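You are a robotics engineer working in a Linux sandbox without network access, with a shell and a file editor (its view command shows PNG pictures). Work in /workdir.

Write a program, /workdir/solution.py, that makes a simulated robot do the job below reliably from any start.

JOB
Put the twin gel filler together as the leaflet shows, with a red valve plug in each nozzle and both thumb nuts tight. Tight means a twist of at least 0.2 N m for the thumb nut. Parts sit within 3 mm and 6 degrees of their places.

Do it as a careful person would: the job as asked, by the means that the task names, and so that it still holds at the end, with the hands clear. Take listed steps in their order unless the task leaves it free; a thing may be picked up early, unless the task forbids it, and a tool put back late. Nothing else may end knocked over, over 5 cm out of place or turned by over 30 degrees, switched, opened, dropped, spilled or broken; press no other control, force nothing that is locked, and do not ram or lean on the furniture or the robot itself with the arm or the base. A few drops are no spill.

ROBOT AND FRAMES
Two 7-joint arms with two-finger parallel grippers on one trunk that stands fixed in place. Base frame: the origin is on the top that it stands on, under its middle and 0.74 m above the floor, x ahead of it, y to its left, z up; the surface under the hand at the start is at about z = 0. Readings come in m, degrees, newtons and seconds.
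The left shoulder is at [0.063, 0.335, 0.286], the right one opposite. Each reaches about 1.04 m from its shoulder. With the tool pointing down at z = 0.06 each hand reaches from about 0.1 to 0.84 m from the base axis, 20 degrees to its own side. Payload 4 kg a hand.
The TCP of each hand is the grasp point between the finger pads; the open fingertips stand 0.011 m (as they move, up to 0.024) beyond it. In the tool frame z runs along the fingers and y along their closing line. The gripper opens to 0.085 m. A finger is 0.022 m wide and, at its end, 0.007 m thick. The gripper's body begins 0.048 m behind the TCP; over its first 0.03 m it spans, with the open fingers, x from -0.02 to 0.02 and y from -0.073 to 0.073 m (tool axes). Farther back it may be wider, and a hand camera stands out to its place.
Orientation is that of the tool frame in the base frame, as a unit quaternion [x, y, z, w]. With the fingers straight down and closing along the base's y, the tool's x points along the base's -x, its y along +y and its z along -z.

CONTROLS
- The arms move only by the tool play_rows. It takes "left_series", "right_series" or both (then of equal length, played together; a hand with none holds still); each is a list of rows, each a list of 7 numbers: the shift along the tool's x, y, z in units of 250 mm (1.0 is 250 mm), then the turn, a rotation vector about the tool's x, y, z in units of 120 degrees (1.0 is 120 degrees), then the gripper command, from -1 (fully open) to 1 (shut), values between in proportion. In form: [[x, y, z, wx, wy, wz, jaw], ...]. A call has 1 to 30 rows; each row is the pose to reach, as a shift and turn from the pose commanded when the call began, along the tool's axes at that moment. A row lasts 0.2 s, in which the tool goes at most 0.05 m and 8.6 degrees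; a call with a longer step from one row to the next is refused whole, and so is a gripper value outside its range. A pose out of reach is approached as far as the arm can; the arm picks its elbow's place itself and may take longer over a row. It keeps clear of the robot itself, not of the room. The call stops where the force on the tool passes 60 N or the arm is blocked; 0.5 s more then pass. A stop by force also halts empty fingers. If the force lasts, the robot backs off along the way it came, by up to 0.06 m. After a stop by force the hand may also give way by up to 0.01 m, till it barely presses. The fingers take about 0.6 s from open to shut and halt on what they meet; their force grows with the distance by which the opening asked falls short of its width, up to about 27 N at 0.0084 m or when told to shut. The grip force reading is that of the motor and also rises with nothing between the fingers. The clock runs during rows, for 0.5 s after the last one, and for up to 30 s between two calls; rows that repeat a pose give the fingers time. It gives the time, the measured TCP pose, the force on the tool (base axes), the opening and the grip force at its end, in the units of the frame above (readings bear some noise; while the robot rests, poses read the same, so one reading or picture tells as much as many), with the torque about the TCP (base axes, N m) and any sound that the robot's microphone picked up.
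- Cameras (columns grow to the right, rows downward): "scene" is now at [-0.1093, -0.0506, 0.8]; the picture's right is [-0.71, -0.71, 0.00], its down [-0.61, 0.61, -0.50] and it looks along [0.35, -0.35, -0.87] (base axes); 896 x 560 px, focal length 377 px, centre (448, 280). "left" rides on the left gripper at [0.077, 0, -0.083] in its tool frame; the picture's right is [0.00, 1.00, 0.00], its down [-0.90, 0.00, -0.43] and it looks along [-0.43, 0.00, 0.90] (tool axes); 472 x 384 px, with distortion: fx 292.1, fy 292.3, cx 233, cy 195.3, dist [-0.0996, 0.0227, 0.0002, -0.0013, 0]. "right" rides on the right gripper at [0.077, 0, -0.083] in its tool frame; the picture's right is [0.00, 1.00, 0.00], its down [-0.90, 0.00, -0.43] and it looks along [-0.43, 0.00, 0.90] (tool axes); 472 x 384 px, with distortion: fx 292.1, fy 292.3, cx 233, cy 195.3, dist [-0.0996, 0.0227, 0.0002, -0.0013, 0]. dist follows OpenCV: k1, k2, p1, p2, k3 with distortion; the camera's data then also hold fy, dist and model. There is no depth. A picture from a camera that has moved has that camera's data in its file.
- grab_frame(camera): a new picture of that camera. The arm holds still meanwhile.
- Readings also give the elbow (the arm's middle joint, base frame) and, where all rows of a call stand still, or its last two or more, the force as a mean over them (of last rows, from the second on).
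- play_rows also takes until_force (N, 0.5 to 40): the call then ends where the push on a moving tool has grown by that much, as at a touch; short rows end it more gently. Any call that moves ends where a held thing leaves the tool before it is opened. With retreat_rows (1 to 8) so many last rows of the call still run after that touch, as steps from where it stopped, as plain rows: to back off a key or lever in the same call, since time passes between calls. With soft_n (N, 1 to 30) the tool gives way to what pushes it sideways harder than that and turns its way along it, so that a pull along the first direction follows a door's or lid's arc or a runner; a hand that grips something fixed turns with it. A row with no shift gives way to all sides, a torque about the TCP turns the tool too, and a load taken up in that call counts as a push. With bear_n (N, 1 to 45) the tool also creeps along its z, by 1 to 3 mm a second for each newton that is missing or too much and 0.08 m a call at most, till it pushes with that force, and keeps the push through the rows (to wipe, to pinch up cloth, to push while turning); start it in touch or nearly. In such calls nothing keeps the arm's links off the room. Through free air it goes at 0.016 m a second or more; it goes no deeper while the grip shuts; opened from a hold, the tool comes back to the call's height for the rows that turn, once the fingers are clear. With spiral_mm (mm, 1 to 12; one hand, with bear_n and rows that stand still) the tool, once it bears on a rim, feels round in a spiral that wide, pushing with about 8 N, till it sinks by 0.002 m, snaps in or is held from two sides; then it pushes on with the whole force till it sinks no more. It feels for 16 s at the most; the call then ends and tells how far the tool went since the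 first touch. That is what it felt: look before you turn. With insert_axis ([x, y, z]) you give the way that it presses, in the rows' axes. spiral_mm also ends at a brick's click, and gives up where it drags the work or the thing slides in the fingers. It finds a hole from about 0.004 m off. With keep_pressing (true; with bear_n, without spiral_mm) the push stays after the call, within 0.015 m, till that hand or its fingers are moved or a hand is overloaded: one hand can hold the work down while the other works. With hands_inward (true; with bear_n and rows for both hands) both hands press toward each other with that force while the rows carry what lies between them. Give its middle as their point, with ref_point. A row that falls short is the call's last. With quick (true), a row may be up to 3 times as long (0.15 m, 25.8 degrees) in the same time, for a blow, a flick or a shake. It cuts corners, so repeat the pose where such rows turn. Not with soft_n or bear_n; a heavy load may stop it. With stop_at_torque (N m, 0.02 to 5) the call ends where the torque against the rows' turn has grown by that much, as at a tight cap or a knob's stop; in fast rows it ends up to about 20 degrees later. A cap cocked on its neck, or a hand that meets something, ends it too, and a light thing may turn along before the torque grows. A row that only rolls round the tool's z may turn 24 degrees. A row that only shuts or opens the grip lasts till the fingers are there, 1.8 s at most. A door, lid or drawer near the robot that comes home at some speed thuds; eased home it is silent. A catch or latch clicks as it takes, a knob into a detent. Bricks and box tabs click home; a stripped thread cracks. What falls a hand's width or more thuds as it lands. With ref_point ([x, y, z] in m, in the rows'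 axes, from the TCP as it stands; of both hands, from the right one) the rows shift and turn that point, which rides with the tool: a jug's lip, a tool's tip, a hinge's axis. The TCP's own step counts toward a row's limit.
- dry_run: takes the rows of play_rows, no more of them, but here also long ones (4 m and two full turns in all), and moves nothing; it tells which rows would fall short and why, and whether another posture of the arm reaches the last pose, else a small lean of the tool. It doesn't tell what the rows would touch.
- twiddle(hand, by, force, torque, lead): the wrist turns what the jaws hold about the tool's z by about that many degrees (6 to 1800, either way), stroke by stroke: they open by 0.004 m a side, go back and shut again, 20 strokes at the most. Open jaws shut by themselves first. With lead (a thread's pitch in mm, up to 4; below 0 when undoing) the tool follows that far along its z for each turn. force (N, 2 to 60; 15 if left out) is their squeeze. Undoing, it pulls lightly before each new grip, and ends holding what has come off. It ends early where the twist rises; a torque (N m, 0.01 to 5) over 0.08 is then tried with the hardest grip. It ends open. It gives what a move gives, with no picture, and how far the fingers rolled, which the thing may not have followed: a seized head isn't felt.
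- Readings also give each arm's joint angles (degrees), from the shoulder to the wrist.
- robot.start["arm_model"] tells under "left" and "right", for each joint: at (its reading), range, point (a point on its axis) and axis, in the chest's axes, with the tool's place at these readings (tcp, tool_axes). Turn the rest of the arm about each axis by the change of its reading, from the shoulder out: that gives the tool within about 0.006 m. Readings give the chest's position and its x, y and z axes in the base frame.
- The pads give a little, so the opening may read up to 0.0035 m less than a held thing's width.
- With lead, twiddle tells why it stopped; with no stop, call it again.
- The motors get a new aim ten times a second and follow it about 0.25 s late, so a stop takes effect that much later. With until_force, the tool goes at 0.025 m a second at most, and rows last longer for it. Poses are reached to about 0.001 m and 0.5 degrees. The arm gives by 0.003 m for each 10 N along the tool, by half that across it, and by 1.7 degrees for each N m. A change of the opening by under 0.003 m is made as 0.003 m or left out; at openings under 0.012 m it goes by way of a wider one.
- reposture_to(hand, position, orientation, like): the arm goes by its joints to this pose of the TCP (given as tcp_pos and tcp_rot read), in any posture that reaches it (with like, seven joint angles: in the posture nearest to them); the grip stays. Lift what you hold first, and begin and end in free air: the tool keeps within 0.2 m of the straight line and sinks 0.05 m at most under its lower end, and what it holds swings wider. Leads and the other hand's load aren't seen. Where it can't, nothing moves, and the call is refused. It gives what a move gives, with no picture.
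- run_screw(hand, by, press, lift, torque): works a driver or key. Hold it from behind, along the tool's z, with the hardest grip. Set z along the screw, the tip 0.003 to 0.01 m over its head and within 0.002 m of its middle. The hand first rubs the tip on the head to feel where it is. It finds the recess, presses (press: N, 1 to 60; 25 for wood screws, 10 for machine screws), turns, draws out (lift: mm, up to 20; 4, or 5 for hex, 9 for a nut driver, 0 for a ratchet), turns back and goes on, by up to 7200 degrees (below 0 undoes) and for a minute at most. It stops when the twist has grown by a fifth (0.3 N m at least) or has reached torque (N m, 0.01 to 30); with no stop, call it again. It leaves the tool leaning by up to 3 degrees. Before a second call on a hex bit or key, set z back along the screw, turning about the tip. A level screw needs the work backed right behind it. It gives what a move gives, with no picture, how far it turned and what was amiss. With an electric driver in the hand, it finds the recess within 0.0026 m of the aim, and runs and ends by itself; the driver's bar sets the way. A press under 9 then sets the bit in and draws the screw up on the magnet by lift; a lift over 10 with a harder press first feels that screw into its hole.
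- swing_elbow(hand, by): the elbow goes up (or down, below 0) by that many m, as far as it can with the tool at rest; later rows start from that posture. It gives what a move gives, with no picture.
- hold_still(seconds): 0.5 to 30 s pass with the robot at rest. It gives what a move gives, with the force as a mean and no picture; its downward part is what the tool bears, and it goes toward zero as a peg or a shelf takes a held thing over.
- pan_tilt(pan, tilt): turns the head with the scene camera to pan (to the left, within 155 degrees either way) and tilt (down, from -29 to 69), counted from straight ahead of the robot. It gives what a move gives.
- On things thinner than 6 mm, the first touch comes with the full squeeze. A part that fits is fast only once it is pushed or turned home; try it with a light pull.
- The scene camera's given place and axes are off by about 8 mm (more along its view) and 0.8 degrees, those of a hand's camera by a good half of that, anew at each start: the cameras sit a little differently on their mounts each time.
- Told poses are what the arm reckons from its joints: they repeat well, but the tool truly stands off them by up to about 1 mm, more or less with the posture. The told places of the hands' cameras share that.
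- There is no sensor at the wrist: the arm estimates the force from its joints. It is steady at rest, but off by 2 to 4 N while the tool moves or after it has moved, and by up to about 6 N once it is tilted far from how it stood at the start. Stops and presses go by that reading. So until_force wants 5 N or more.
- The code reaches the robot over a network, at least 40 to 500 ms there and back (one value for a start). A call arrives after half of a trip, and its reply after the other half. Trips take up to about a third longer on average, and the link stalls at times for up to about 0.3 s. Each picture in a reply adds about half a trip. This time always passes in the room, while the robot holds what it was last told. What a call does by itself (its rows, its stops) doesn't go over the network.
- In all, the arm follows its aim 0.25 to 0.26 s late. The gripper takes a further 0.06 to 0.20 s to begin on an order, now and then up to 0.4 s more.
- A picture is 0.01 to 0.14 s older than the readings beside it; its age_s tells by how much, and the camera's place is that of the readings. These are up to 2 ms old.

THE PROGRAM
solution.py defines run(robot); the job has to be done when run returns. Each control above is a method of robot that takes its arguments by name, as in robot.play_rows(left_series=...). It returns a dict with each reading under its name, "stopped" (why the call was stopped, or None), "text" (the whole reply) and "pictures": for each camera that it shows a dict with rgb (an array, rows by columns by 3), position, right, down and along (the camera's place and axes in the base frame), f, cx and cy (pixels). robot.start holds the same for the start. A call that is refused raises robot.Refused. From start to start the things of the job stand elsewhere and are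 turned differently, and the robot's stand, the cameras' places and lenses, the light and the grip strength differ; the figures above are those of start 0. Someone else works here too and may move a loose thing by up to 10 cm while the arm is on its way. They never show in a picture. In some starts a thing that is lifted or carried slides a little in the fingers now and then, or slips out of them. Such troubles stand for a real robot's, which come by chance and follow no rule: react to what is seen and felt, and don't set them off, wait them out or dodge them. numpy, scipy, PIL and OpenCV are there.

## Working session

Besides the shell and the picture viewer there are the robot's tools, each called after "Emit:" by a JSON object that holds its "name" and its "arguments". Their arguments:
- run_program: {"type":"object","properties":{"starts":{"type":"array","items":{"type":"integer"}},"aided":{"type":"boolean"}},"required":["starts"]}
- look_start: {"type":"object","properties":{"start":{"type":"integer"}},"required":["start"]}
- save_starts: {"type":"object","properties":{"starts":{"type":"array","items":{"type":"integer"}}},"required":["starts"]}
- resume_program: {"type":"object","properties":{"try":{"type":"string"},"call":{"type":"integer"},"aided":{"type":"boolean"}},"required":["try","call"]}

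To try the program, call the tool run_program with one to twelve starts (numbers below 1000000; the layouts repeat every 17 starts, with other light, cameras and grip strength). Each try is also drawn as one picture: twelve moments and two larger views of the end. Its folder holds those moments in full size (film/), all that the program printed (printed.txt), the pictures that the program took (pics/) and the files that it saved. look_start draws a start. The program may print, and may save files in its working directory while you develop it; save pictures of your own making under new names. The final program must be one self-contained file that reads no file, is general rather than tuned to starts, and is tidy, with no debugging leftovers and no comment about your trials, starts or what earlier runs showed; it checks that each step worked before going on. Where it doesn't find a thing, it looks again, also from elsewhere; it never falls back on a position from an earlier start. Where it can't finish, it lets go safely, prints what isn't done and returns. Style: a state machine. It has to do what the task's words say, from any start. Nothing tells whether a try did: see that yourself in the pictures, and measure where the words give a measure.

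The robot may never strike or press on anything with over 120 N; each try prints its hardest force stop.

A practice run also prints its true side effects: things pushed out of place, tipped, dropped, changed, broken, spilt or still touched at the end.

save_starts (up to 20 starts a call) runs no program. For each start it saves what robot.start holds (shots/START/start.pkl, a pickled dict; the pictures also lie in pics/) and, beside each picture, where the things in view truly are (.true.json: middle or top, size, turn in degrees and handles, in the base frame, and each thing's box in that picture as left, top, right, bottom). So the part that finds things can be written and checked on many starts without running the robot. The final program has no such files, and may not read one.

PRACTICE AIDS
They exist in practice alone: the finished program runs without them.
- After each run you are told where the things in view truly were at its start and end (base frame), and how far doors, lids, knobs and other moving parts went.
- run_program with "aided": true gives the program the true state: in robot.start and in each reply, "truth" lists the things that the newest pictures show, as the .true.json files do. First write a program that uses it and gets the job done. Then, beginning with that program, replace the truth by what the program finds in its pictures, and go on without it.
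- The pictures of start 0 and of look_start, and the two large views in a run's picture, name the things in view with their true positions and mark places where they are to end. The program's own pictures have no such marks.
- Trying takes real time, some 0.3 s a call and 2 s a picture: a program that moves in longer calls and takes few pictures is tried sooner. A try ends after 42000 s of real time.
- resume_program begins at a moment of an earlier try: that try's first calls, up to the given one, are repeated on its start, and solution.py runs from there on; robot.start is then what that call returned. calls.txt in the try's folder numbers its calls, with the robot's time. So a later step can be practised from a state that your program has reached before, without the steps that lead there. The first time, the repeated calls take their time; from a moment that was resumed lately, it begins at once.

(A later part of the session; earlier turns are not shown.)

```bash
cd /workdir && cat src/30_vision.py; cat src/50_arm.py
```

```text
# ---------------------------------------------------------------- pictures

class Camera:
    """What is learnt about a camera: how it truly sits on its mount, and how it shows the board's grey."""

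    def __init__(self):
        self.mount = np.eye(4)
        self.grey = None


class View:
    """A picture with the camera that took it, and the fingers that stood in its way."""

    def __init__(self, picture, camera):
        self.camera = camera
        self.image = cv2.GaussianBlur(picture["rgb"].astype(np.float32), (0, 0), 0.7)
        self.size = np.array(self.image.shape[1::-1])
        self.focus = np.array([picture["f"], picture.get("fy", picture["f"])])
        self.centre = np.array([picture["cx"], picture["cy"]])
        self.lens = np.array(picture.get("dist", np.zeros(5)), float)
        axes = np.column_stack([picture["right"], picture["down"], picture["along"]])
        self.told = pose(1000 * np.asarray(picture["position"]), Rotation.from_matrix(axes).as_matrix())
        self.fingers = None
        self.maps = {}                    # pictures made from this one

    @property
    def T(self):
        return self.told @ self.camera.mount

    @property
    def eye(self):
        return self.T[:3, 3]

    @property
    def hues(self):
        """Logarithms of red to green, green to blue and brightness, all zero on the camera's grey."""
        if "hues" not in self.maps:
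            grey = self.camera.grey
            if grey is None:
                dull = np.ptp(self.image, axis=2) < 0.25 * self.image.max(2)
                grey = np.median(self.image[dull], axis=0)
            r, g, b = np.log((cv2.GaussianBlur(self.image, (0, 0), 0.8) + 6) / (grey + 6)).transpose(2, 0, 1)
            self.maps["hues"] = np.dstack([r - g, g - b, (r + g + b) / 3]).astype(np.float32)
        return self.maps["hues"]

    def project(self, points):
        T = self.T
        local = (points - T[:3, 3]) @ T[:3, :3]
        xy = local[..., :2] / np.maximum(local[..., 2:], 1)
        xy /= np.maximum(norm(xy, axis=-1, keepdims=True) / 1.7, 1)
        x, y, r2 = xy[..., 0], xy[..., 1], dot(xy, xy)
        k1, k2, p1, p2, k3 = self.lens
        k = 1 + r2 * (k1 + r2 * (k2 + r2 * k3))
        bent = [x * k + 2 * p1 * x * y + p2 * (r2 + 2 * x * x), y * k + p1 * (r2 + 2 * y * y) + 2 * p2 * x * y]
        return np.stack(bent, -1) * self.focus + self.centre

    def on_plane(self, pixels, height):
        """Where the pixels' rays meet the level plane at that height."""
        K = np.array([[self.focus[0], 0, self.centre[0]], [0, self.focus[1], self.centre[1]], [0, 0, 1]])
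        xy = cv2.undistortPoints(np.asarray(pixels, float).reshape(-1, 1, 2), K, self.lens)[:, 0]
        rays = np.column_stack([xy, np.ones(len(xy))]) @ self.T[:3, :3].T
        return self.eye + rays * ((height - self.eye[2]) / np.minimum(rays[:, 2], -1e-3))[:, None]

    def inside(self, pixels, border=4):
        return ((pixels > border) & (pixels < self.size - 1 - border)).all(-1)

    def sees(self, points, bodies=()):
        """Which points are in the picture and hidden neither by the fingers nor by the bodies."""
        eye = self.eye
        seen = self.inside(self.project(points))
        if not seen.any():
            return seen
        middle = points[seen].mean(0)
        reach = norm(points[seen] - middle, axis=1).max()
        sight = eye - middle
        for body in [*bodies, *([self.fingers] if self.fingers else [])]:
            offset = body.middle - middle
            if norm(offset - sight * np.clip(offset @ sight / (sight @ sight), 0, 1)) < reach + body.shape.radius:
                seen[seen] = ~body.hides(points[seen], eye, 1.5 if body is self.fingers else -0.4)
        return seen


def sample(image, pixels):
    """The picture's values at any array of pixels."""
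    flat = np.zeros((pixels[..., 0].size // 1000 + 1, 1000, 2), np.float32)
    flat.reshape(-1)[:pixels.size] = pixels.ravel()
    values = cv2.remap(image, flat, None, cv2.INTER_LINEAR, borderMode=cv2.BORDER_REPLICATE)
    return values.reshape(-1, *image.shape[2:])[:pixels[..., 0].size].reshape(pixels.shape[:-1] + image.shape[2:])


def visible_edges(view, body, others):
    """The body's edge points in sight, their pixels and the edges' normals in the picture."""
    points, tangents = body.shape.outline(apply(inv(body.T), view.eye))
    points, tangents = apply(body.T, points), tangents @ body.T[:3, :3].T
    seen = view.sees(points, {body, *others})
    points, tangents = points[seen], tangents[seen]
    pixels = view.project(points)
    along = unit(view.project(points + 0.1 * tangents) - pixels)
    return points, pixels, np.column_stack([-along[:, 1], along[:, 0]])


def nearest_edges(image, pixels, normals, spread, contrast):
    """Along each normal, the offset of the likeliest edge within about spread pixels, and its weight."""
    step = max(0.5, spread / 4)
    offsets = np.arange(-12, 13) * step
    across = pixels[:, None] + offsets[:, None] * normals[:, None]
    aside = normals[:, None, ::-1] * (-1, 1)
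    profile = sum(sample(image, across + k * aside) for k in (-1, 0, 1)).reshape(len(pixels), len(offsets), -1) / 3
    slope = norm(profile[:, 2:] - profile[:, :-2], axis=2) / (2 * min(step, 1.5))
    before, here, after = slope[:, :-2], slope[:, 1:-1], slope[:, 2:]
    offsets = offsets[2:-2]
    peaks = here * ((here >= before) & (here > after))
    best = np.arange(len(pixels)), (np.sqrt(peaks) * np.exp(-0.5 * (offsets / spread) ** 2)).argmax(1)
    bend = np.minimum(before[best] - 2 * here[best] + after[best], -1e-6)
    offset = offsets[best[1]] + step * np.clip(0.5 * (before[best] - after[best]) / bend, -1, 1)
    return offset, peaks[best] ** 2 / (peaks[best] ** 2 + contrast ** 2)


def edge_equations(view, body, others, spread, image):
    """Per edge point: the point, its pixel's motion across the edge per mm, its offset and its weight."""
    points, pixels, normals = visible_edges(view, body, others)
    if not len(points):
        return None
    motion = np.column_stack([dot(view.project(points + 0.1 * e) - pixels, normals) * 10 for e in np.eye(3)])
    return (points, motion, *nearest_edges(image(view), pixels, normals, spread, body.shape.contrast))


def twist_columns(points, motion, frame):
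    """The pixels' motion for a shift (mm) and a turn (degrees) of the points in that frame."""
    axes = frame[:3, :3]
    return np.hstack([motion @ axes, np.radians(np.cross(points - frame[:3, 3], motion) @ axes)])


def refine(slack, views, others=(), spreads=(3, 2, 1.5, 1.2), axes=np.eye(3), camera=None,
           image=lambda view: view.image):
    """Move bodies till their edges lie on those in the views.

    slack maps each body, or tuple of bodies that move as one, to how far it may be off, as three shifts
    and three turns along the given axes.
    With a camera, its place on its mount is fitted too.
    """
    groups = [key if isinstance(key, tuple) else (key,) for key in slack]
    members = [(k, body) for k, group in enumerate(groups) for body in group]
    others = [*others, *itertools.chain(*groups)]
    prior = np.concatenate([*slack.values()] + ([(8, 8, 8, 1, 1, 1)] if camera else []))
    stiffness = 1 / np.maximum(prior, 1e-4) ** 2
    moved = np.zeros(len(prior))
    for spread in spreads:
        frames = [pose(group[0].middle, axes) for group in groups]
        rows = []
        for view, (k, body) in itertools.product(views, members):
            found = edge_equations(view, body, others, spread, image)
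            if found:
                points, motion, offset, weight = found
                columns = np.zeros((len(points), len(prior)))
                columns[:, 6 * k:6 * k + 6] = twist_columns(points, motion, frames[k])
                if camera:
                    columns[:, -6:] = -twist_columns(points, motion, view.T)
                rows.append((columns, offset, weight))
        if not rows:
            return
        columns, offset, weight = (np.concatenate(part) for part in zip(*rows))
        step = np.zeros(len(prior))
        for scale in np.array([1.5, 1, 0.7, 0.5, 0.4, 0.4]) * spread:
            weighted = columns.T * (weight / (1 + ((offset - columns @ step) / scale) ** 2) / spread ** 2)
            step = np.linalg.solve(weighted @ columns + np.diag(stiffness), weighted @ offset - stiffness * moved)
        moved += step
        for k, body in members:
            twist = step[6 * k:6 * k + 6]
            body.T = frames[k] @ shift(*twist[:3]) @ turn(*twist[3:]) @ inv(frames[k]) @ body.T
        if camera:
            camera.mount = camera.mount @ shift(*step[-6:-3]) @ turn(*step[-3:])


def edge_match(body, views, others=()):
    """The share of the body's visible edges that the views show, 0 to 1."""
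    hits = []
    for view in views:
        _, pixels, normals = visible_edges(view, body, others)
        if len(pixels):
            offset, weight = nearest_edges(view.image, pixels, normals, 1.2, body.shape.contrast)
            hits.append(weight * np.exp(-0.5 * (offset / 0.8) ** 2))
    return np.concatenate(hits).mean() if hits else 0.0


# ---------------------------------------------------------------- the arm

CAMERA_MOUNT = shift(77, 0, -83.5) @ turn(y=-25.5) @ turn(z=90)    # about where the camera is in the tool frame
FULLY_OPEN = 85.3


class Arm:
    """One arm: where its tool is, what it can reach, and its calls to the robot."""

    def __init__(self, robot, side):
        self.robot, self.side = robot, side
        self.camera = Camera()
        model = robot.start["arm_model"][side]
        joints = 1000 * np.array([*model["point"], model["tcp"]])
        self.shoulder = joints[1] + 1000 * np.array(robot.start["chest position"])
        self.upper_arm, self.forearm, self.hand = (norm(joints[k + 2] - joints[k]) for k in (1, 3, 5))
        self.sense = np.sign(model["axis"][0][2])    # of the joints that turn about the upright
        self.bias = np.zeros(3)           # from the noisy TCP reading to the camera's steadier one
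        self.evidence = [(0.1 * np.eye(5), np.zeros(5))]    # equations for the bias and for the camera's told place
        self.asked = FULLY_OPEN
        self._read(robot.start)
        self.T = self.reading

    def _read(self, reply):
        axes = Rotation.from_quat(reply[f"{self.side}_tcp_rot"]).as_matrix()
        self.reading = pose(1000 * np.array(reply[f"{self.side}_tcp_pos"]) + self.bias, axes)
        self.opening = 1000 * reply[f"{self.side}_gripper_width"]
        self.joints = np.array(reply[f"{self.side}_joint angles"])
        self.force = np.array(reply[f"{self.side}_contact_force"])
        self.torque = np.array(reply[f"{self.side}_torque"])
        self.reply = reply

    def call(self, control, **arguments):
        """Run a control that moves the arm by itself; true if nothing stopped it."""
        self._read(getattr(self.robot, control)(hand=self.side, **arguments))
        self.T = self.reading
        return not self.reply["stopped"]

    def look(self):
        """A view from the hand's camera. Its told pose gives the tool's more steadily than the readings do."""
        view = View(self.robot.grab_frame(camera=self.side)["pictures"][self.side], self.camera)
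        told, raw = view.told @ inv(CAMERA_MOUNT), self.reading[:3, 3] - self.bias
        self.evidence.append((np.hstack([np.eye(3, 2), told[:3, :3]]), told[:3, 3] - raw))
        x, y, *offset = np.linalg.lstsq(*map(np.concatenate, zip(*self.evidence)), rcond=None)[0]
        self.bias = np.array([x, y, 0])
        self.reading = pose(raw + self.bias, self.reading[:3, :3])
        self.T = told @ inv(shift(*offset))
        view.fingers = Body("fingers", self.T, finger_shape(self.opening))
        return view

    def rows(self, poses):
        steps = inv(self.T) @ np.array(poses)
        jaw = np.clip(1 - 2 * self.asked / FULLY_OPEN, -1, 1)
        return np.column_stack([steps[:, :3, 3] / 250, rotation_vector(steps) / 120, np.full(len(steps), jaw)])

    def play(self, poses, **options):
        """Go through the poses; true if the tool came to the last one."""
        while poses:
            rows = self.rows(poses[:30])
            too_far = np.flatnonzero(norm(rows[:, 3:6], axis=1) > 160 / 120)
            count = too_far[0] if len(too_far) else len(rows)
            self._read(self.robot.play_rows(**{f"{self.side}_series": rows[:count].tolist()}, **options))
            self.T, poses = poses[count - 1], poses[count:]
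            miss = inv(self.T) @ self.reading
            if self.reply["stopped"] or norm(miss[:3, 3]) > 4 or norm(rotation_vector(miss)) > 2.5:
                self.T = self.reading
                return False
        return True

    def move(self, goal, speed=200, **options):
        """Go straight to the pose, at no more than that many mm a second."""
        return self.play(glide(self.T, goal, speed / 5), **options)

    def grip(self, opening):
        self.asked = opening
        self.play([self.T])

    def lower(self, by, force):
        """Go down by so much; or, where the push grows by that force, come to rest on what is there."""
        if self.move(shift(z=-by) @ self.T, until_force=force):
            return True
        self.move(shift(z=-2) @ self.T)
        self.T = self.reading
        return False

    def bear(self, force, spiral=None):
        """Push down with that force; with a spiral of so many mm, feel for an opening first."""
        options = {"spiral_mm": spiral, "insert_axis": (-self.T[2, :3]).tolist()} if spiral else {}
        self.play([self.T] * 10, bear_n=force, **options)
        self.T = self.reading

    def back_off(self, by):
        self.move(self.T @ shift(z=-by))
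        self.T = self.reading

    def rise(self, height):
        if self.T[2, 3] < height:
            self.move(shift(z=height - self.T[2, 3]) @ self.T)
            self.T = self.reading

    def roll(self, opening, by, sink=0.0, **options):
        """Set the fingers, then turn about the tool's axis and follow it by so much; true if nothing stopped it."""
        self.asked = opening
        steps = np.linspace(0, 1, int(abs(by) / 23) + 2)
        return self.play([self.T @ shift(z=sink * t) @ turn(z=by * t) for t in steps], **options)

    @property
    def turning_over(self):
        """Whether the shoulder or the wrist has swung round to its far side, where it soon runs into a limit."""
        joints = self.joints
        return joints[1] < 0 and abs(joints[2]) > 45 or joints[5] < -30 and abs(joints[4]) > 90

    def straighten(self):
        """Bring the joints back to the posture with the elbow up."""
        elbow, wrist, roll, _ = np.ravel(self.posture(self.T))
        azimuth = heading(self.T[:3, 3] - self.shoulder)
        with suppress(self.robot.Refused):
            self.call("reposture_to", position=(self.T[:3, 3] / 1000).tolist(),
                      orientation=Rotation.from_matrix(self.T[:3, :3]).as_quat().tolist(),
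                      like=[self.sense * azimuth, 0, 0, elbow, 0, wrist, self.sense * roll])

    def holds(self, width):
        return max(width - 4, 1.2) < self.opening < width + 3

    def bones(self, poses):
        """With the elbow up: the way from the shoulder to the wrist, and to the elbow along that way and across it."""
        reach = poses[:, :3, 3] - self.hand * poses[:, :3, 2] - self.shoulder
        span, out = norm(reach, axis=1, keepdims=True), unit(reach)
        along = (self.upper_arm ** 2 - self.forearm ** 2 + span ** 2) / (2 * span)
        across = np.sqrt(np.maximum(self.upper_arm ** 2 - along ** 2, 0))
        return reach, out * along, unit(UP - out * out[:, 2:]) * across

    def links(self, poses):
        """Points along the upper arm and the forearm, with the elbow up or swung to either side."""
        reach, along, across = self.bones(poses)
        aside = np.cross(unit(reach), across)
        elbows = [along + np.cos(a) * across + np.sin(a) * aside for a in np.radians((-50, 0, 50))]
        return self.shoulder + np.stack([point for elbow in elbows for t in (0.3, 0.47, 0.65, 0.82, 1)
                                         for point in (t * elbow, reach + t * (elbow - reach))], 1)

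    def posture(self, poses):
        """The bends of elbow and wrist, the wrist's roll, and the twist of forearm and tool together."""
        poses = np.asarray(poses).reshape(-1, 4, 4)
        x, y, z = (poses[:, :3, k] for k in range(3))
        reach, along, across = self.bones(poses)
        upper = along + across
        fore, hinge = unit(reach - upper), unit(np.cross(UP, reach))
        roll = np.degrees(np.arctan2(dot(fore, y), dot(fore, x)))
        straightened = y - (fore + z) * (dot(y, fore) / (1 + dot(z, fore)))[:, None]
        twist = np.degrees(np.arctan2(dot(straightened, np.cross(fore, hinge)), -dot(straightened, hinge)))
        elbow = np.where(across.any(1), angle_between(upper, fore), 0)
        return elbow, angle_between(fore, z), roll, twist

    @property
    def twist(self):
        return self.posture(self.T)[3][0]

    def ease(self, poses):
        """By how many degrees the poses keep the joints from their limits; below zero out of reach."""
        elbow, wrist, roll, twist = self.posture(poses)
        plain = (wrist > 20) & (np.abs(wrap(twist - roll)) < 80)
        turning = np.where(plain, 172 - np.abs(roll), 110 - np.abs(twist))
        return np.minimum.reduce([(elbow - 10) / 2, 2 * (144 - elbow), 116 - wrist, turning / 4])
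```

```bash
cd /workdir && cat src/40_finding.py
```

```text
# ---------------------------------------------------------------- finding things

SILVER = [((0.022, 0.14), (-0.1, 0.1), (-0.3, 1)), ((-0.15, 0.15), (-0.15, 0.15), (0.35, 2))]
COLOURS = {       # ranges of a view's three hues
    "wood": [((0.12, 0.45), (0.22, 0.8), (-0.9, 0.5))],
    "board": [((-0.25, 0.12), (-0.15, 0.16), (-0.6, 0.6))],
    "leaflet": [((0.02, 0.16), (-0.05, 0.16), (-0.35, 1))],
    "base": SILVER,
    "pan": [((0.4, 0.85), (-0.1, 0.17), (-0.8, 0.8)), ((0.12, 0.6), (-0.15, 0.09), (0.1, 1))],
    "nozzle plate": SILVER,
    "nozzle": SILVER,
    "plug": [((0.7, 1.6), (-0.1, 0.38), (-1.6, 0.6))],
    "barrel": [((-0.22, -0.035), (-0.16, 0.06), (-0.8, 0.1)), ((-0.05, 0.17), (0.05, 0.23), (-0.7, -0.08)),
               ((-0.1, -0.005), (0, 0.1), (-0.7, -0.15))],
    "piston": [((-0.1, 0.25), (-0.15, 0.17), (-3, -0.6))],
    "clamp plate": [((-3, -0.45), (-0.5, 0.3), (-2, 1))],
    "nut": [((-0.1, 0.55), (0.52, 2), (-2, 1)), ((-0.15, 0.12), (0.14, 0.6), (0.15, 1))],
    "bar": [((0.29, 0.55), (0.12, 0.36), (-1.4, -0.1))],
}
RESTS = {         # the tilts at which a part can lie on a level top
    "nozzle": (0, 180, 55, 90, 123), "plug": (0, 180, 90, 70), "barrel": (0, 90),
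    "piston": (0, 100), "nut": (0, 90), "bar": (0, 90),
}
ROUND = {"nozzle", "plug", "barrel", "piston", "nut"}


def band(values, low, high, soft):
    return np.clip(np.minimum(values - low, high - values) / (2 * soft) + 0.5, 0, 1)


def colour(view, name):
    """For each pixel, how well it has the colour of that thing, 0 to 1."""
    if name not in view.maps:
        view.maps[name] = np.maximum.reduce([
            np.minimum.reduce([band(view.hues[..., k], *limits[k], soft) for k, soft in enumerate((0.02, 0.02, 0.05))])
            for limits in COLOURS[name]]).astype(np.float32)
    return view.maps[name]


def silhouette(view, bodies):
    """A mask of the pixels that the bodies' coloured solids cover."""
    mask = np.zeros(view.image.shape[:2], np.uint8)
    for body in bodies:
        for corners in body.shape.painted:
            corners = apply(body.T, corners)
            if ((corners - view.eye) @ view.T[:3, 2]).max() > 20:
                cv2.fillConvexPoly(mask, cv2.convexHull(np.round(view.project(corners)).astype(np.int32)), 1)
    return mask


def gather(views, points, picture):
    """The sum of a picture's values at the points over the views, and in how many each lies in the open."""
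    total = count = np.zeros(points.shape[:-1])
    for view in views:
        pixels = view.project(points)
        if "open" not in view.maps:
            fingers = cv2.dilate(silhouette(view, [view.fingers] if view.fingers else []), np.ones((7, 7)))
            view.maps["open"] = 1 - fingers.astype(np.float32)
        seen = view.inside(pixels) * sample(view.maps["open"], pixels)
        total, count = total + seen * sample(picture(view), pixels), count + seen
    return total, count


def share(views, points, picture, doubt=0.3):
    """The mean of a picture's values over each row of points; the fewer are seen, the lower."""
    total, count = gather(views, points, picture)
    return total.sum(-1) / (count.sum(-1) + doubt * points.shape[-2])


def board_pattern(yaw, cell):
    """Weights for wood, grey and teal in a picture of the board from above."""
    steps = np.arange(-440, 441, cell)
    x, y, _ = apply(turn(z=-yaw), np.dstack([*np.meshgrid(steps, steps), np.zeros((len(steps),) * 2)])).transpose(2, 0, 1)
    outside = np.maximum(np.abs(x) - BOARD_HALF[0], np.abs(y) - BOARD_HALF[1])
    rim, around = band(outside, -40, 0, cell / 2), band(outside, 0, 30, cell / 2)
    cx, cy, _ = BOARD_PLACES["clamp plate"]
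    plate = band(x, cx - 105, cx + 105, cell / 2) * band(y, cy - 35, cy + 35, cell / 2)
    return [(w / total.sum() / 3).astype(np.float32)
            for w, total in ((around - rim * around.sum() / rim.sum(), around), (rim, rim), (plate, plate))]


def find_board(views, cell=8.0):
    """The board's rough pose in views that cover it, or None."""
    steps = np.arange(-1300, 1301, cell)
    ground = np.dstack([*np.meshgrid(steps, steps), np.full((len(steps),) * 2, BOARD_TOP)])
    layers = [share(views, ground[:, :, None], partial(colour, name=name), 1e-3).astype(np.float32)
              for name in ("wood", "board", "clamp plate")]

    def best_at(yaw):
        score = sum(cv2.filter2D(layer, -1, weights) for layer, weights in zip(layers, board_pattern(yaw, cell)))
        row, column = np.unravel_index(score.argmax(), score.shape)
        return score.max(), steps[column], steps[row], yaw

    yaw = max(map(best_at, range(0, 360, 6)))[3]
    score, x, y, yaw = max(map(best_at, range(yaw - 4, yaw + 5)))
    return shift(x, y) @ turn(z=yaw) if score > 0.4 else None


def calibrate(views, board):
    """Fit the board, what stands in its marked places, and the camera's mount and colours to the views."""
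    camera = views[0].camera
    closer = find_board(views)
    board.T = board.T if closer is None else closer
    level = (20, 20, 0, 0, 0, 2)
    group = Body("board", board.T, Shape().block(*BOARD_HALF, 0, BOARD_TOP).frame(*BOARD_HALF, BOARD_TOP))
    refine({group: level}, views, spreads=(16, 12, 8, 6, 4, 3), camera=camera, image=lambda view: 300 * view.hues[..., :2])
    board.T = group.T
    ground = apply(board.T, [(x, y, BOARD_TOP) for x in range(-340, 341, 20) for y in range(-140, 141, 20)])
    camera.grey = np.median(np.vstack([sample(view.image, view.project(ground[view.sees(ground)])[None])[0]
                                       for view in views if view.sees(ground).any()]), axis=0)
    for view in views:
        view.maps.clear()
    placed = [Body(kind, board.T @ shift(*place)) for kind, place in BOARD_PLACES.items()]
    refine({body: level for body in (board, *placed)}, views, spreads=(5, 4, 3, 2, 2, 1.5, 1.2, 1.2), camera=camera)
    return placed


def find_leaflet(views, board):
    """The leaflet that stands behind the board, or None."""
    half = LEAFLET_HALF[0]
    rim = [(x, 6 - LEAFLET_HALF[1], 0) for x in np.linspace(5 - half, half - 5, 15)]
    rim += [(side * (half - 5), y, 0) for side in (-1, 1) for y in range(-130, 0, 25)]
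    beside = [(x, -12, 0) for x in np.linspace(-half, half, 15)]
    beside += apply(LEAFLET_FACE, [(side * (half + 14), y, 0) for side in (-1, 1) for y in range(-140, -40, 20)]).tolist()
    feet = board.T @ np.array([shift(x, y) @ turn(z=yaw) for x in range(-200, 201, 12)
                               for y in range(170, 400, 9) for yaw in range(-30, 31, 3)])
    score = sum(share(views, spread_over(feet, points), partial(colour, name=name))
                for points, name in ((apply(LEAFLET_FACE, rim), "leaflet"), (beside, "wood")))
    leaflet = Body("leaflet", feet[score.argmax()] @ LEAFLET_FACE, margin=3)
    refine({leaflet: (15, 15, 0, 0, 0, 3)}, views, spreads=(8, 6, 4, 3, 2, 1.5))
    return leaflet if edge_match(leaflet, views) > 0.5 else None


def find_filler(views, filler, others):
    """Move the base and what it carries to where the views show them; true if they do."""
    base = filler[0]
    rim, beside = (Shape().frame(100 + out, 55 + out, z).points[::4] for out, z in ((-6, 12), (12, 0)))
    steps = range(-120, 121, 8)
    poses = base.T @ np.array([shift(x, y) @ turn(z=yaw) for x in steps for y in steps for yaw in range(-30, 31, 6)])
    score = sum(sign * share(views, spread_over(poses, points), partial(colour, name=name))
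                for sign, points, name in ((1, rim, "base"), (-1, beside, "base"), (0.5, beside, "board")))
    move = poses[score.argmax()] @ inv(base.T)
    copies = tuple(Body(body.kind, move @ body.T) for body in filler)
    refine({copies: (10, 10, 0, 0, 0, 5)}, views, others, spreads=(8, 6, 4, 3, 2, 1.5, 1.2))
    if edge_match(copies[0], views, [*copies, *others]) < 0.45:
        return False
    for body, copy in zip(filler, copies):
        body.T = copy.T
    return True


def busy(view):
    """For each pixel, whether there are edges about it, 0 to 1."""
    if "busy" not in view.maps:
        slope = norm(np.dstack([cv2.Sobel(view.image, -1, *way) for way in ((1, 0), (0, 1))]), axis=2) / 8
        view.maps["busy"] = cv2.GaussianBlur(slope ** 2 / (slope ** 2 + 25), (0, 0), 2.5)
    return view.maps["busy"]


def sightings(kind, views, known):
    """Points in space at which the views agree on a patch of the part's colour."""
    shape = SHAPES[kind]
    size = np.sort(np.ptp(shape.core, axis=0))
    heights = np.arange(3.0, 200, 3)
    alike = [body for body in known if body.kind == "leaflet" or COLOURS.get(body.kind) is COLOURS[kind]]
    patches = {view: cv2.morphologyEx(cv2.GaussianBlur(colour(view, kind), (0, 0), 1.5), cv2.MORPH_CLOSE, np.ones((5, 5)))
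               * (1 - cv2.dilate(silhouette(view, [*alike, view.fingers]), np.ones((5, 5)))) for view in views}
    ball = np.vstack([np.eye(3), -np.eye(3)]) * size[0] / 3
    found = []
    for view, patch in patches.items():
        mask = cv2.morphologyEx((patch > 0.5).astype(np.uint8), cv2.MORPH_OPEN, np.ones((5, 5)))
        _, _, stats, middles = cv2.connectedComponentsWithStats(mask)
        for area, middle in zip(stats[1:, 4], middles[1:]):
            ray = view.on_plane(np.tile(middle, (len(heights), 1)), heights)
            expected = size[1] * size[2] * (view.focus[0] / norm(ray - view.eye, axis=1)) ** 2
            score = share(views, ray[:, None] + ball, patches.get) - np.abs(heights - shape.core[:, 2].mean() - 4) / 900
            score[(area < 0.2 * expected) | (area > 3 * expected) | (ray[:, 2] > view.eye[2] - 60)] = 0
            found.append((score.max(), ray[score.argmax()]))
    points = []
    for score, point in sorted(found, key=lambda item: -item[0]):
        if score > 0.35 and all(norm(point - other) > 0.5 * size[1] for other in points):
            points.append(point)
    return points


def looks_right(body, views, known):
    """How well the body's edges and colour agree with the views, 0 to 1."""
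    core = apply(body.T, body.shape.core)
    inside, around = [], []
    for view in views:
        seen = view.sees(core, set(known) - {body})
        inside += list(sample(colour(view, body.kind), view.project(core[seen])))
        if seen.mean() > 0.5:
            mask = silhouette(view, [body])
            rim = cv2.dilate(mask, np.ones((15, 15))) > cv2.dilate(mask, np.ones((7, 7)))
            around.append(colour(view, body.kind)[rim].mean())
    coloured = np.sum(inside) / (len(inside) + 0.2 * len(core)) - max(min(around, default=0.5) - 0.2, 0)
    faint = 1.35 if body.kind == "barrel" else 1
    return edge_match(body, views, known) * (0.3 + 0.7 * coloured) * faint


def tops_under(point, known):
    """The level tops about the point under which it can't lie, as (base frame to its body's, solid, height)."""
    tops = []
    for body in known:
        back = inv(body.T)
        for solid in body.shape.solids if tilt(body.T) < 3 else ():
            is_socket = body.kind == "board" and solid[6]
            height = SOCKET_FLOOR if is_socket else body.T[2, 3] + solid[2] + solid[5]
            away = (np.abs(apply(back, point) - solid[:3]) - solid[3:6])[:2].max()
            if height < max(point[2] + 6, 27) and away < 110:
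                tops.append((back, solid, height))
    return tops


def settled(poses, shape, tops):
    """The poses, each raised or lowered till the shape lies on the tops."""
    points = spread_over(poses, shape.hull)
    level = np.zeros(points.shape[:2])
    for back, solid, height in tops:
        offset = np.abs(apply(back, points) - solid[:3])[..., :2] / solid[3:5]
        level[(norm(offset, axis=2) if solid[6] else offset.max(2)) < 1 - (level >= height)] = height
    poses = poses.copy()
    poses[:, 2, 3] += (level - points[..., 2]).max(1)
    return poses


def slid(part):
    """Copies of a long part that lie off along its length, of which its edges tell least."""
    return [Body(part.kind, part.T @ shift(x), resting=part.resting) for x in (-10, -5, 5, 10) if part.kind not in ROUND]


def fit_part(kind, point, views, known):
    """The part seen about the point, in the pose that agrees best with the views."""
    shape, tops = SHAPES[kind], tops_under(point, known)
    middle = shape.core.mean(0)
    views = [view for view in views if view.inside(view.project(point), -20)]
    patches = {view: cv2.GaussianBlur(colour(view, kind), (0, 0), 2) for view in views}
    chance = np.random.default_rng(0)

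    def rated(poses):
        poses = settled(np.array(poses), shape, tops)
        score = share(views, spread_over(poses, shape.core), patches.get)
        if kind in ROUND and len(shape.stem):
            score += 0.5 * (share(views, spread_over(poses, shape.stem), busy) - 0.5)
        return score, poses

    def guesses(lying, wobble, count=1):
        scores, ring = rated([shift(*point) @ turn(z=yaw) @ turn(x=lying) @ shift(*-middle) for yaw in range(0, 360, 8)])
        peaks = scores * (scores >= np.roll(scores, 1)) * (scores >= np.roll(scores, -1))
        for T in ring[np.argsort(-peaks)[:count]]:
            for scale in (1, 0.6, 0.35, 0.2):
                steps = chance.normal(size=(80, 6)) * (8, 8, 0, wobble, wobble, 8) * scale * (np.arange(80) > 0)[:, None]
                about = shift(*apply(T, middle))
                score, poses = rated([about @ shift(*step[:3]) @ turn(*step[3:]) @ inv(about) @ T for step in steps])
                T = poses[score.argmax()]
            yield Body(kind, T, resting=not wobble, score=score.max())

    def fitted(body, settle=True):
        for spreads in ((4, 3, 2), (2, 1.5, 1.2)):
            body.T = settled(body.T[None], shape, tops)[0] if settle else body.T
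            refine({body: (6, 6, 0.5, 0, 0, 8) if body.resting else (6, 6, 1, 12, 12, 12)}, views, known, spreads)
        afloat = abs(settled(body.T[None], shape, tops)[0, 2, 3] - body.T[2, 3])
        seen = sum(view.sees(apply(body.T, shape.core), known).mean() for view in views)
        body.score = looks_right(body, views, known) * min(seen / 1.5, 1) - 0.02 * max(afloat - 1.5, 0)
        return body

    def best(bodies):
        return max(bodies, key=lambda body: body.score + 0.06 * body.resting)

    upright = fitted(*guesses(0, 0))
    part = best([upright, fitted(Body(kind, upright.T)), fitted(*guesses(15, 8))])
    if part.score < 0.68 and kind in RESTS:
        lying = [body for angle in RESTS[kind][1:] for body in guesses(angle, 0, 3 if kind == "piston" else 1)]
        lying += guesses(70, 10, kind in ROUND)
        for body in sorted(lying, key=lambda body: -body.score)[:4]:
            part = best([part, fitted(body), fitted(Body(kind, body.T))])
    sight = np.mean([view.eye for view in views], axis=0) - part.middle
    rivals = [Body(kind, shift(*up * sight / sight[2]) @ part.T, resting=part.resting) for up in (-BOARD_TOP, BOARD_TOP)]
    if kind in ("nozzle", "plug", "piston"):
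        widest = shift(z=shape.solids[shape.solids[:, 3].argmax(), 2])
        rivals.append(Body(kind, part.T @ widest @ turn(x=180) @ inv(widest)))
    part = best([part, *(fitted(rival, settle=False) for rival in rivals)])
    part = best([part, *(fitted(rival, settle=False) for rival in slid(part))])
    if part.resting:
        part.T = settled(part.T[None], shape, tops)[0]
    part.margin = 2.5
    return part


def find_parts(kind, count, views, known):
    """Up to that many parts of a kind, other than the known things."""
    parts = []
    for point in sightings(kind, views, known)[:count + 5]:
        if all(norm(point - part.middle) > 20 for part in parts if part.score > 0.5):
            parts.append(fit_part(kind, point, views, known))
    solid = [body for body in known if body.kind != "board" or kind not in SOCKETS]
    found = []
    for part in sorted(parts, key=lambda part: -part.score):
        apart = all(norm(part.middle - other.middle) > 14 for other in found)
        if part.score > 0.26 and apart and clearance(part.T, part.shape.balls, [*solid, *found])[0] > -8:
            found.append(part)
    return found[:count]


def fit_closely(part, view, others):
    """A copy of the part where a view from near by shows it."""
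    copies = [Body(part.kind, part.T), *slid(part)]
    for copy in copies:
        refine({copy: (3, 3, 0, 0, 0, 3) if part.resting else (3, 3, 0.5, 1.5, 1.5, 3)}, [view], others)
    return max(copies, key=lambda copy: edge_match(copy, [view], others) - 0.001 * norm(copy.middle - part.middle))


def fit_held(part, view):
    """A part in the fingers as the view shows it: it may have slid or swung between the pads."""
    tool = view.fingers.T
    pads = tool @ shift(z=15)

    def fitted(x, z, swung):
        body = Body(part.kind, pads @ shift(x, 0, z) @ turn(y=swung) @ inv(pads) @ part.T)
        refine({body: (1.5, 0.7, 1, 1, 3, 0.7)}, [view], axes=tool[:3, :3])
        body.score = edge_match(body, [view])
        return body.score - 0.025 * abs(x) - 0.012 * abs(z) - 0.005 * abs(swung), body

    starts = itertools.product((0, -4, 4), (0, -4, 4, 8), (0, -8, 8, -16, 16, -25, 25))
    return max(itertools.starmap(fitted, starts), key=lambda fit: fit[0])[1]


def pixels_apart(body, T, view):
    """How far the body's edges move in the view if it goes to that pose."""
    points, pixels, normals = visible_edges(view, body, ())
    moved = dot(view.project(apply(T @ inv(body.T), points)) - pixels, normals)
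    return np.sqrt(np.mean(moved ** 2)) if len(points) else np.inf
```

```bash
cd /workdir && cat src/60_planner.py src/65_grasps.py
```

```text
# ---------------------------------------------------------------- ways

TABLE = Body("table", np.eye(4), Shape().block(2000, 2000, -100, 0))


class Planner:
    """Finds poses and ways for one arm among the things that are known to stand about."""

    def __init__(self, arm):
        self.arm = arm
        x, y, _ = arm.shoulder
        trunk = [Body("trunk", shift(*place), Shape().rod(62, 0, top))
                 for place, top in (((x, y), 350), ((x, -y), 350), ((-100, 0), 800))]
        self.fixed = [TABLE, *trunk]
        self.filler = []                  # the base, and the parts on it in the order of fitting
        self.loose = []
        self.load = None                  # the held part, with its pose in the tool frame
        self.shunned = []                 # tool poses to which the arm didn't get

    @property
    def things(self):
        return self.fixed + self.filler + self.loose

    def room(self, poses, opening=None, ignore=()):
        """The least clearance of the arm and its load at each pose; with an opening given, of the empty arm."""
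        poses = np.asarray(poses).reshape(-1, 4, 4)
        things = [thing for thing in self.things if thing not in ignore]
        balls = gripper_balls(self.arm.opening if opening is None else opening)
        if self.load and opening is None:
            carried = self.load.shape.balls
            balls = np.vstack([balls, np.column_stack([apply(self.load.T, carried[:, :3]), carried[:, 3]])])
        tall = [thing for thing in things if thing.kind not in ("trunk", "table")]
        return np.minimum(clearance(poses, balls, things), least_gap(self.arm.links(poses), 65, tall))

    def rate(self, ways, opening, least, ignore=()):
        """How good each way (a row of tool poses) is; minus infinity where it is blocked or out of reach."""
        lean = angle_between(ways[:, 0, :3, 2], -UP)
        ease = self.arm.ease(ways).reshape(len(ways), -1).min(1)
        score = np.where((lean < 62) & (ease > 2), np.minimum(ease, 14) - 0.1 * lean, -np.inf)
        for T in self.shunned:
            near = norm(ways[:, :, :3, 3] - T[:3, 3], axis=2).min(1) < 70
            score -= 12 * (near & (norm(rotation_vector(inv(T) @ ways[:, 0]), axis=1) < 25))
        for poses in ways.transpose(1, 0, 2, 3):
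            free = np.isfinite(score)
            if free.any():
                room = self.room(poses[free], opening, ignore)
                score[free] += np.where(room > least, 0.6 * np.minimum(room, 12) + np.minimum(room, 4), -np.inf)
        return score

    def _corners(self, start, goal):
        """Lists of corner poses that may lead to the goal, the plainest first."""
        def at_height(T, z):
            return shift(z=max(z - T[2, 3], 0)) @ T

        heights = np.arange(min(start[2, 3], goal[2, 3]) + 30, 420, 30)
        yield [goal]
        for z in heights:
            yield [at_height(start, z), at_height(goal, z), goal]
        azimuths = [heading(T[:3, 3] - self.arm.shoulder) for T in (start, goal)]
        middle = azimuths[0] + wrap(azimuths[1] - azimuths[0]) / 2
        for z, reach, aside in itertools.product((260, 340), (400, 300, 500), (0, 25, -25)):
            hub = (shift(*self.arm.shoulder[:2], z) @ turn(z=middle + aside) @ shift(reach)) @ downward(180)
            for lift, drop in itertools.product((0, z - 100, z), repeat=2):
                yield [at_height(start, lift), hub, at_height(goal, drop), goal]

    def route(self, goal, margin):
        """Poses that lead to the goal within the joints' limits and, away from the ends, that far from everything."""
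        ends = np.array([self.arm.T, goal])
        least_ease = min(1, self.arm.ease(ends).min() - 0.2)
        end_room = self.room(ends)
        for corners in self._corners(*ends):
            for long_way in (False, True) if len(corners) < 4 else (False,):
                poses, fine = [], []
                for k, (a, b) in enumerate(zip([ends[0], *corners], corners)):
                    last = k == len(corners) - 1
                    if last or not np.allclose(a, b):
                        round_about = long_way and k == len(corners) // 2
                        poses += glide(a, b, 40, round_about) + [b] * (not last)
                        fine += glide(a, b, 12, round_about)
                fine = np.array(fine)
                if self.arm.ease(fine).min() >= least_ease:
                    away = norm(fine[:, None, :2, 3] - ends[:, :2, 3], axis=2)
                    if (self.room(fine) > np.minimum((end_room + 0.2 * away).min(1) - 1, margin)).all():
                        return poses
        return None

    def follow(self, goal):
        """Go to the pose by a free way; true if the tool came there."""
        for _ in range(3):
            poses = self.route(goal, 22) or self.route(goal, 8)
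            if not poses:
                return False
            arrived = self.arm.play(poses)
            self.arm.T = self.arm.reading
            if arrived or self.arm.reply["stopped"]:
                return arrived
        return False

    def travel(self, goal):
        """Go to the pose, and set the arm right high up if it turns over; true if the tool came there."""
        arm = self.arm
        for _ in range(2):
            if arm.turning_over and self.follow(shift(z=max(400 - arm.T[2, 3], 0)) @ arm.T):
                arm.straighten()
            arrived = self.follow(goal)
            if arm.reply["stopped"] or not arm.turning_over:
                break
        if not (arrived or arm.reply["stopped"]):
            self.shunned.append(goal)
        return arrived

    def viewpoints(self, target, distance, yaw):
        """Free poses from which the hand's camera sees the target, those that look toward yaw first."""
        choices = sorted(itertools.product(range(-165, 181, 15), (-15, 0, 15, 30, 45), (1, 1.25, 1.6)),
                         key=lambda c: abs(c[0]) + 2 * abs(c[1]) + 150 * c[2])
        for aside, lean, stretch in choices:
            axes = downward(yaw + aside, lean)
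            T = shift(*(target - apply(axes @ CAMERA_MOUNT, (0, 0, stretch * distance)))) @ axes
            if self.arm.ease(T)[0] > 3 and self.room(T)[0] > 22:
                eye = (T @ CAMERA_MOUNT)[:3, 3]
                blind = np.array([target + unit(eye - target) * 45])
                if not any(thing.hides(blind, eye)[0] for thing in self.things):
                    yield T

    def look_at(self, sights, distance):
        """A view for each target and yaw to which a way leads."""
        views = []
        for target, yaw in sights:
            if any(map(self.travel, itertools.islice(self.viewpoints(target, distance, yaw), 4))):
                views.append(self.arm.look())
        return views

    def look_round(self, target, distance, turned=0):
        """Views of the target from three sides."""
        inward = heading(self.arm.shoulder - target) + turned
        side = np.copysign(85, wrap(yaw_and_lean(self.arm.T)[0] - inward))
        return self.look_at([(target, inward + k * side) for k in (1, 0, -1)], distance)


# ---------------------------------------------------------------- grasps

HOLDS = {         # where the pads can take a part, the best first: its width, the point, how far the tips pass it
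    "pan": [(2.5, (0, y, 12), depth) for depth in (6, 1.5) for y in (-27.75, 27.75)],
    "nozzle plate": [(50, (0, 0, 4), 4), (50, (0, 0, 4), 2)],
    "nozzle": [(42, (0, 0, 31), 3.5), (42, (0, 0, 32), 2)],
    "plug": [(16, (0, 0, 16), 2.5), (7.5, (0, 0, 4), 3)],
    "barrel": [(40, (0, 0, 44), 10), (40, (0, 0, 32), 6)],
    "piston": [(8, (0, 0, 62), 10), (8, (0, 0, 40), 5)],
    "clamp plate": [(50, (0, 0, 4), 3), (50, (0, 0, 4), 2)],
    "nut": [(25.5, (0, 0, 8), 4), (25.5, (0, 0, 7), 2)],
    "bar": [(22, (0, 0, 8), 5), (22, (0, 0, 8), 3)],
}
REVERSIBLE = {"nozzle plate", "barrel", "clamp plate", "nut", "bar"}
HOVER = 70        # how far back from a grasp the hand stops to look


@dataclass
class Grasp:
    T: np.ndarray                         # the tool's pose in the part's frame
    width: float
    lean: float                           # between the tool's axis and the part's
    cost: float

    @property
    def loose(self):
        """The opening that lets the part go."""
        return max(self.width + 8, 14)


@dataclass
class Place:
    """Where a part is to go: poses that will do, in the frame of what carries it, and the straight way down."""
    on: Body
    poses: np.ndarray
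    lead: float


@dataclass
class Task:
    """How a part is to be taken, and where to."""
    part: Body
    T: np.ndarray                         # of the part's poses that look alike, the one to which the grasp refers
    grasp: Grasp
    opening: float
    score: float
    place: Place = None


@cache
def grasps(kind):
    """The grasps in which only the pads touch the part."""
    found = []
    for rank, (width, point, depth) in enumerate(HOLDS[kind]):
        for lean in range(-175, 181, 5) if kind in ROUND else range(-30, 31, 10):
            for aside in (0, -4, 4, -7, 7) if kind in ROUND and abs(lean) > 20 else (0,):
                T = shift(*point) @ downward(0, lean) @ shift(aside, 0, depth - fingertip(width))
                if clearance(T, gripper_balls(width + 3), [Body(kind, np.eye(4))])[0] > 0.7:
                    found.append(Grasp(T, width, abs(lean), 4 * rank + 0.25 * abs(lean) + 0.4 * abs(aside)))
    return found


def spins(kind, T):
    """The poses about its own axis in which a part looks the same."""
    return T @ np.array([turn(z=yaw) for yaw in range(0, 360, 15 if kind in ROUND else 180)])


def alike(part):
    """All poses in which the part looks the same."""
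    T = part.T @ turn(z=heading(part.T[2])) if part.kind in ROUND else part.T
    flipped = [T @ shift(z=part.shape.height) @ turn(y=180)] if part.kind in REVERSIBLE else []
    return np.concatenate([spins(part.kind, each) for each in (T, *flipped)])


def ways_to_take(plan, part, choice):
    """For each of the grasps that can be used on the part where it lies, the best way to use it."""
    poses = alike(part)
    tools = (poses[None] @ np.array([grasp.T for grasp in choice])[:, None]).reshape(-1, 4, 4)
    ways = np.stack([tools @ shift(z=-back) for back in (0, 22, 45, HOVER)] + [shift(z=40) @ tools], 1)
    widths = np.repeat([grasp.width for grasp in choice], len(poses))
    level = (np.abs(tools[:, 2, 1]) < 0.55) & (tools[:, 2, 2] < -0.45)
    best = {}
    for width, (spare, cost) in itertools.product(np.unique(widths), ((16, 0), (9, 6))):
        index = np.flatnonzero(level & (widths == width))
        if len(index):
            score = plan.rate(ways[index], width + spare, 1.3) - cost
            index, score = index[np.isfinite(score)], score[np.isfinite(score)]
            shut = plan.room(tools[index], width, [part]) > 1.3
            for k, value in zip(index[shut], score[shut]):
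                which, variant = divmod(k, len(poses))
                task = Task(part, poses[variant], choice[which], width + spare, value - choice[which].cost)
                best[which] = max(best.get(which, task), task, key=lambda task: task.score)
    return sorted(best.values(), key=lambda task: -task.score)


def rate_place(plan, place, tool, opening, part=None, least=0.5):
    """How good each of the place's poses is for a part that is held with the tool at that pose in its frame."""
    tools = place.on.T @ place.poses @ tool
    ways = [shift(z=up) @ tools for up in (0, place.lead / 2 + 3, place.lead + 25)] + [tools @ shift(z=-45)]
    return plan.rate(np.stack(ways, 1), opening, least, [part])


def best_task(plan, tasks, place):
    """Of the ways to take a part, the best that also serves to put it in the place, or None."""
    served = []
    for task in tasks:
        score = rate_place(plan, place, task.grasp.T, task.grasp.loose, task.part).max()
        if np.isfinite(score):
            served.append(Task(task.part, task.T, task.grasp, task.opening, task.score + score, place))
    return max(served, key=lambda task: task.score, default=None)


def space_about(plan, board, poses, part):
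    """How much room a hand has about the poses, apart from the part."""
    others = [Body("fittings", board.T), *(thing for thing in plan.things if thing not in (TABLE, board, part))]
    return clearance(poses, np.array([(0, 0, 15, 45), (0, 0, 70, 45), (0, 0, 140, 55)]), others)


def free_spots(plan, board, near, part=None):
    """A few points of the board's top, in its frame, with room about them and easy to reach."""
    spots = np.array([(x, y, BOARD_TOP) for x in range(-300, 321, 20) for y in range(-100, 121, 20)], float)
    poses = board.T @ np.array([shift(*spot) for spot in spots])
    reach = norm(poses[:, :2, 3] - plan.arm.shoulder[:2], axis=1)
    score = np.minimum(space_about(plan, board, poses, part), 25)
    score -= 0.2 * np.maximum(np.abs(reach - 470) - 90, 0) + 0.02 * norm(poses[:, :3, 3] - near, axis=1)
    chosen = []
    for spot in spots[np.argsort(-score)]:
        if len(chosen) < 4 and all(norm(spot - other) > 50 for other in chosen):
            chosen.append(spot)
    return chosen


def rests(plan, board, part):
    """Places on the board where the part can wait for a better grasp: upright, else on its side across the arm."""
    kind, shape = part.kind, part.shape
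    spots = free_spots(plan, board, part.middle, part)
    if kind in SOCKETS:
        others = [other for other in plan.loose if other is not part]
        empty = [T for T in (shift(x, y, SOCKET_FLOOR) for x, y in SOCKETS[kind])
                 if clearance(board.T @ T, shape.balls, others)[0] > 3 and norm((board.T @ T - part.T)[:3, 3]) > 5]
        if empty:
            yield Place(board, np.concatenate([spins(kind, T) for T in empty]), SOCKET_DEPTH[kind])
    yield Place(board, np.array([shift(*spot) @ turn(z=yaw) for spot in spots for yaw in range(0, 360, 15)]), 2)
    if kind in ROUND and tilt(part.T) > 50:
        shoulder, lift = apply(inv(board.T), plan.arm.shoulder), shift(z=shape.hull[:, 0].max() + 1)
        across = [shift(*spot) @ turn(z=heading(spot - shoulder) + yaw) for spot in spots for yaw in (-90, -60, 60, 90)]
        lying = [turn(y=90) @ turn(z=spin) @ shift(*-shape.middle) for spin in (0, 180)]
        yield Place(board, np.array([lift @ A @ B for A in across for B in lying]), 2)


def openings(plan, board, part):
    """The directions in which the part can slide, each with how far it should and what room that gains."""
    def beyond_board(points):
        return np.maximum((np.abs(apply(inv(board.T), points)[..., :2]) - BOARD_HALF + 20).max(-1), 0)

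    others = [thing for thing in plan.things if thing is not part]
    foot = np.array([*part.middle[:2], apply(part.T, part.shape.hull)[:, 2].min()])
    lifted, lengths = shift(z=2) @ part.T, np.arange(10, 161, 10)
    least = min(clearance(lifted, part.shape.balls, others)[0], 1) - 0.5 - 0.06 * lengths
    for yaw in heading(part.T[:3, 0]) + np.arange(0, 360, 15):
        moves = np.array([shift(*length * turn(z=yaw)[:3, 0]) for length in lengths])
        free = clearance(moves @ lifted, part.shape.balls, others) > least
        free &= beyond_board(foot + moves[:, :3, 3]) < beyond_board(foot) + 5
        ends = moves @ shift(*foot)
        too_far = np.maximum(norm(ends[:, :2, 3] - plan.arm.shoulder[:2], axis=1) - 660, 0)
        gain = np.minimum(space_about(plan, board, ends, part), 10) - 0.5 * too_far - 0.05 * lengths
        gain[~np.logical_and.accumulate(free) | (lengths < 30)] = -np.inf
        if np.isfinite(gain.max()):
            yield shift(*foot) @ turn(z=yaw), lengths[gain.argmax()], gain.max()


def pushes(plan, board, part):
    """Where the fingertips can begin a push along their pose's x, with its length and its merit."""
    on_edge = part.kind not in ROUND and 45 < tilt(part.T) < 135
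    sheet = np.array([(x, 0, z) for x in range(-110, 111, 2) for z in range(1, 110, 2)])
    for frame, length, gain in openings(plan, board, part):
        width = apply(inv(frame) @ part.T, part.shape.hull)[:, 1].max()
        for aside in np.array([0, 0.45, -0.45, 0.85, -0.85][:1 if width < 25 else 5]) * width:
            x, _, z = sheet[part.shape.distance(apply(inv(part.T) @ frame @ shift(y=aside), sheet)) < 1.5].T
            heights = np.arange(3, z.max(initial=0) - 1, 3)
            for height in heights[::-1][2:5] if on_edge else heights[:8]:
                for behind in (18, 11):
                    start = frame @ shift(x[z > height - 3].min() - behind, aside, height)
                    tips = np.array([(ahead, 0, 7, 7) for ahead in range(0, length, 8)])
                    if clearance(start, tips, set(plan.things) - {part})[0] > 1:
                        yield start, length + behind - 8, gain - 0.08 * abs(aside) - 0.1 * (height - behind)


def way_to_shove(plan, board, part):
    """The tool's first pose and the straight way in which the shut fingers push the part into the open, or None."""
    for start, length, _ in sorted(pushes(plan, board, part), key=lambda push: -push[2])[:400]:
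        tools = np.array([start @ shift(z=abs(lean) / 6) @ downward(facing, lean) @ shift(z=-fingertip(0))
                          for facing in range(0, 360, 30) for lean in (0, 20, -20, 40, -40)])
        way = length * start[:3, 0]
        score = plan.rate(np.stack([shift(z=up) @ tools for up in (0, 15, 30, 50)], 1), 0, 1)
        if np.isfinite(score.max()):
            score += plan.rate(np.stack([shift(*t * way) @ tools for t in np.linspace(0.1, 1, 8)], 1), 0, 1, [part])
        if np.isfinite(score.max()):
            return tools[score.argmax()], way
    return None
```

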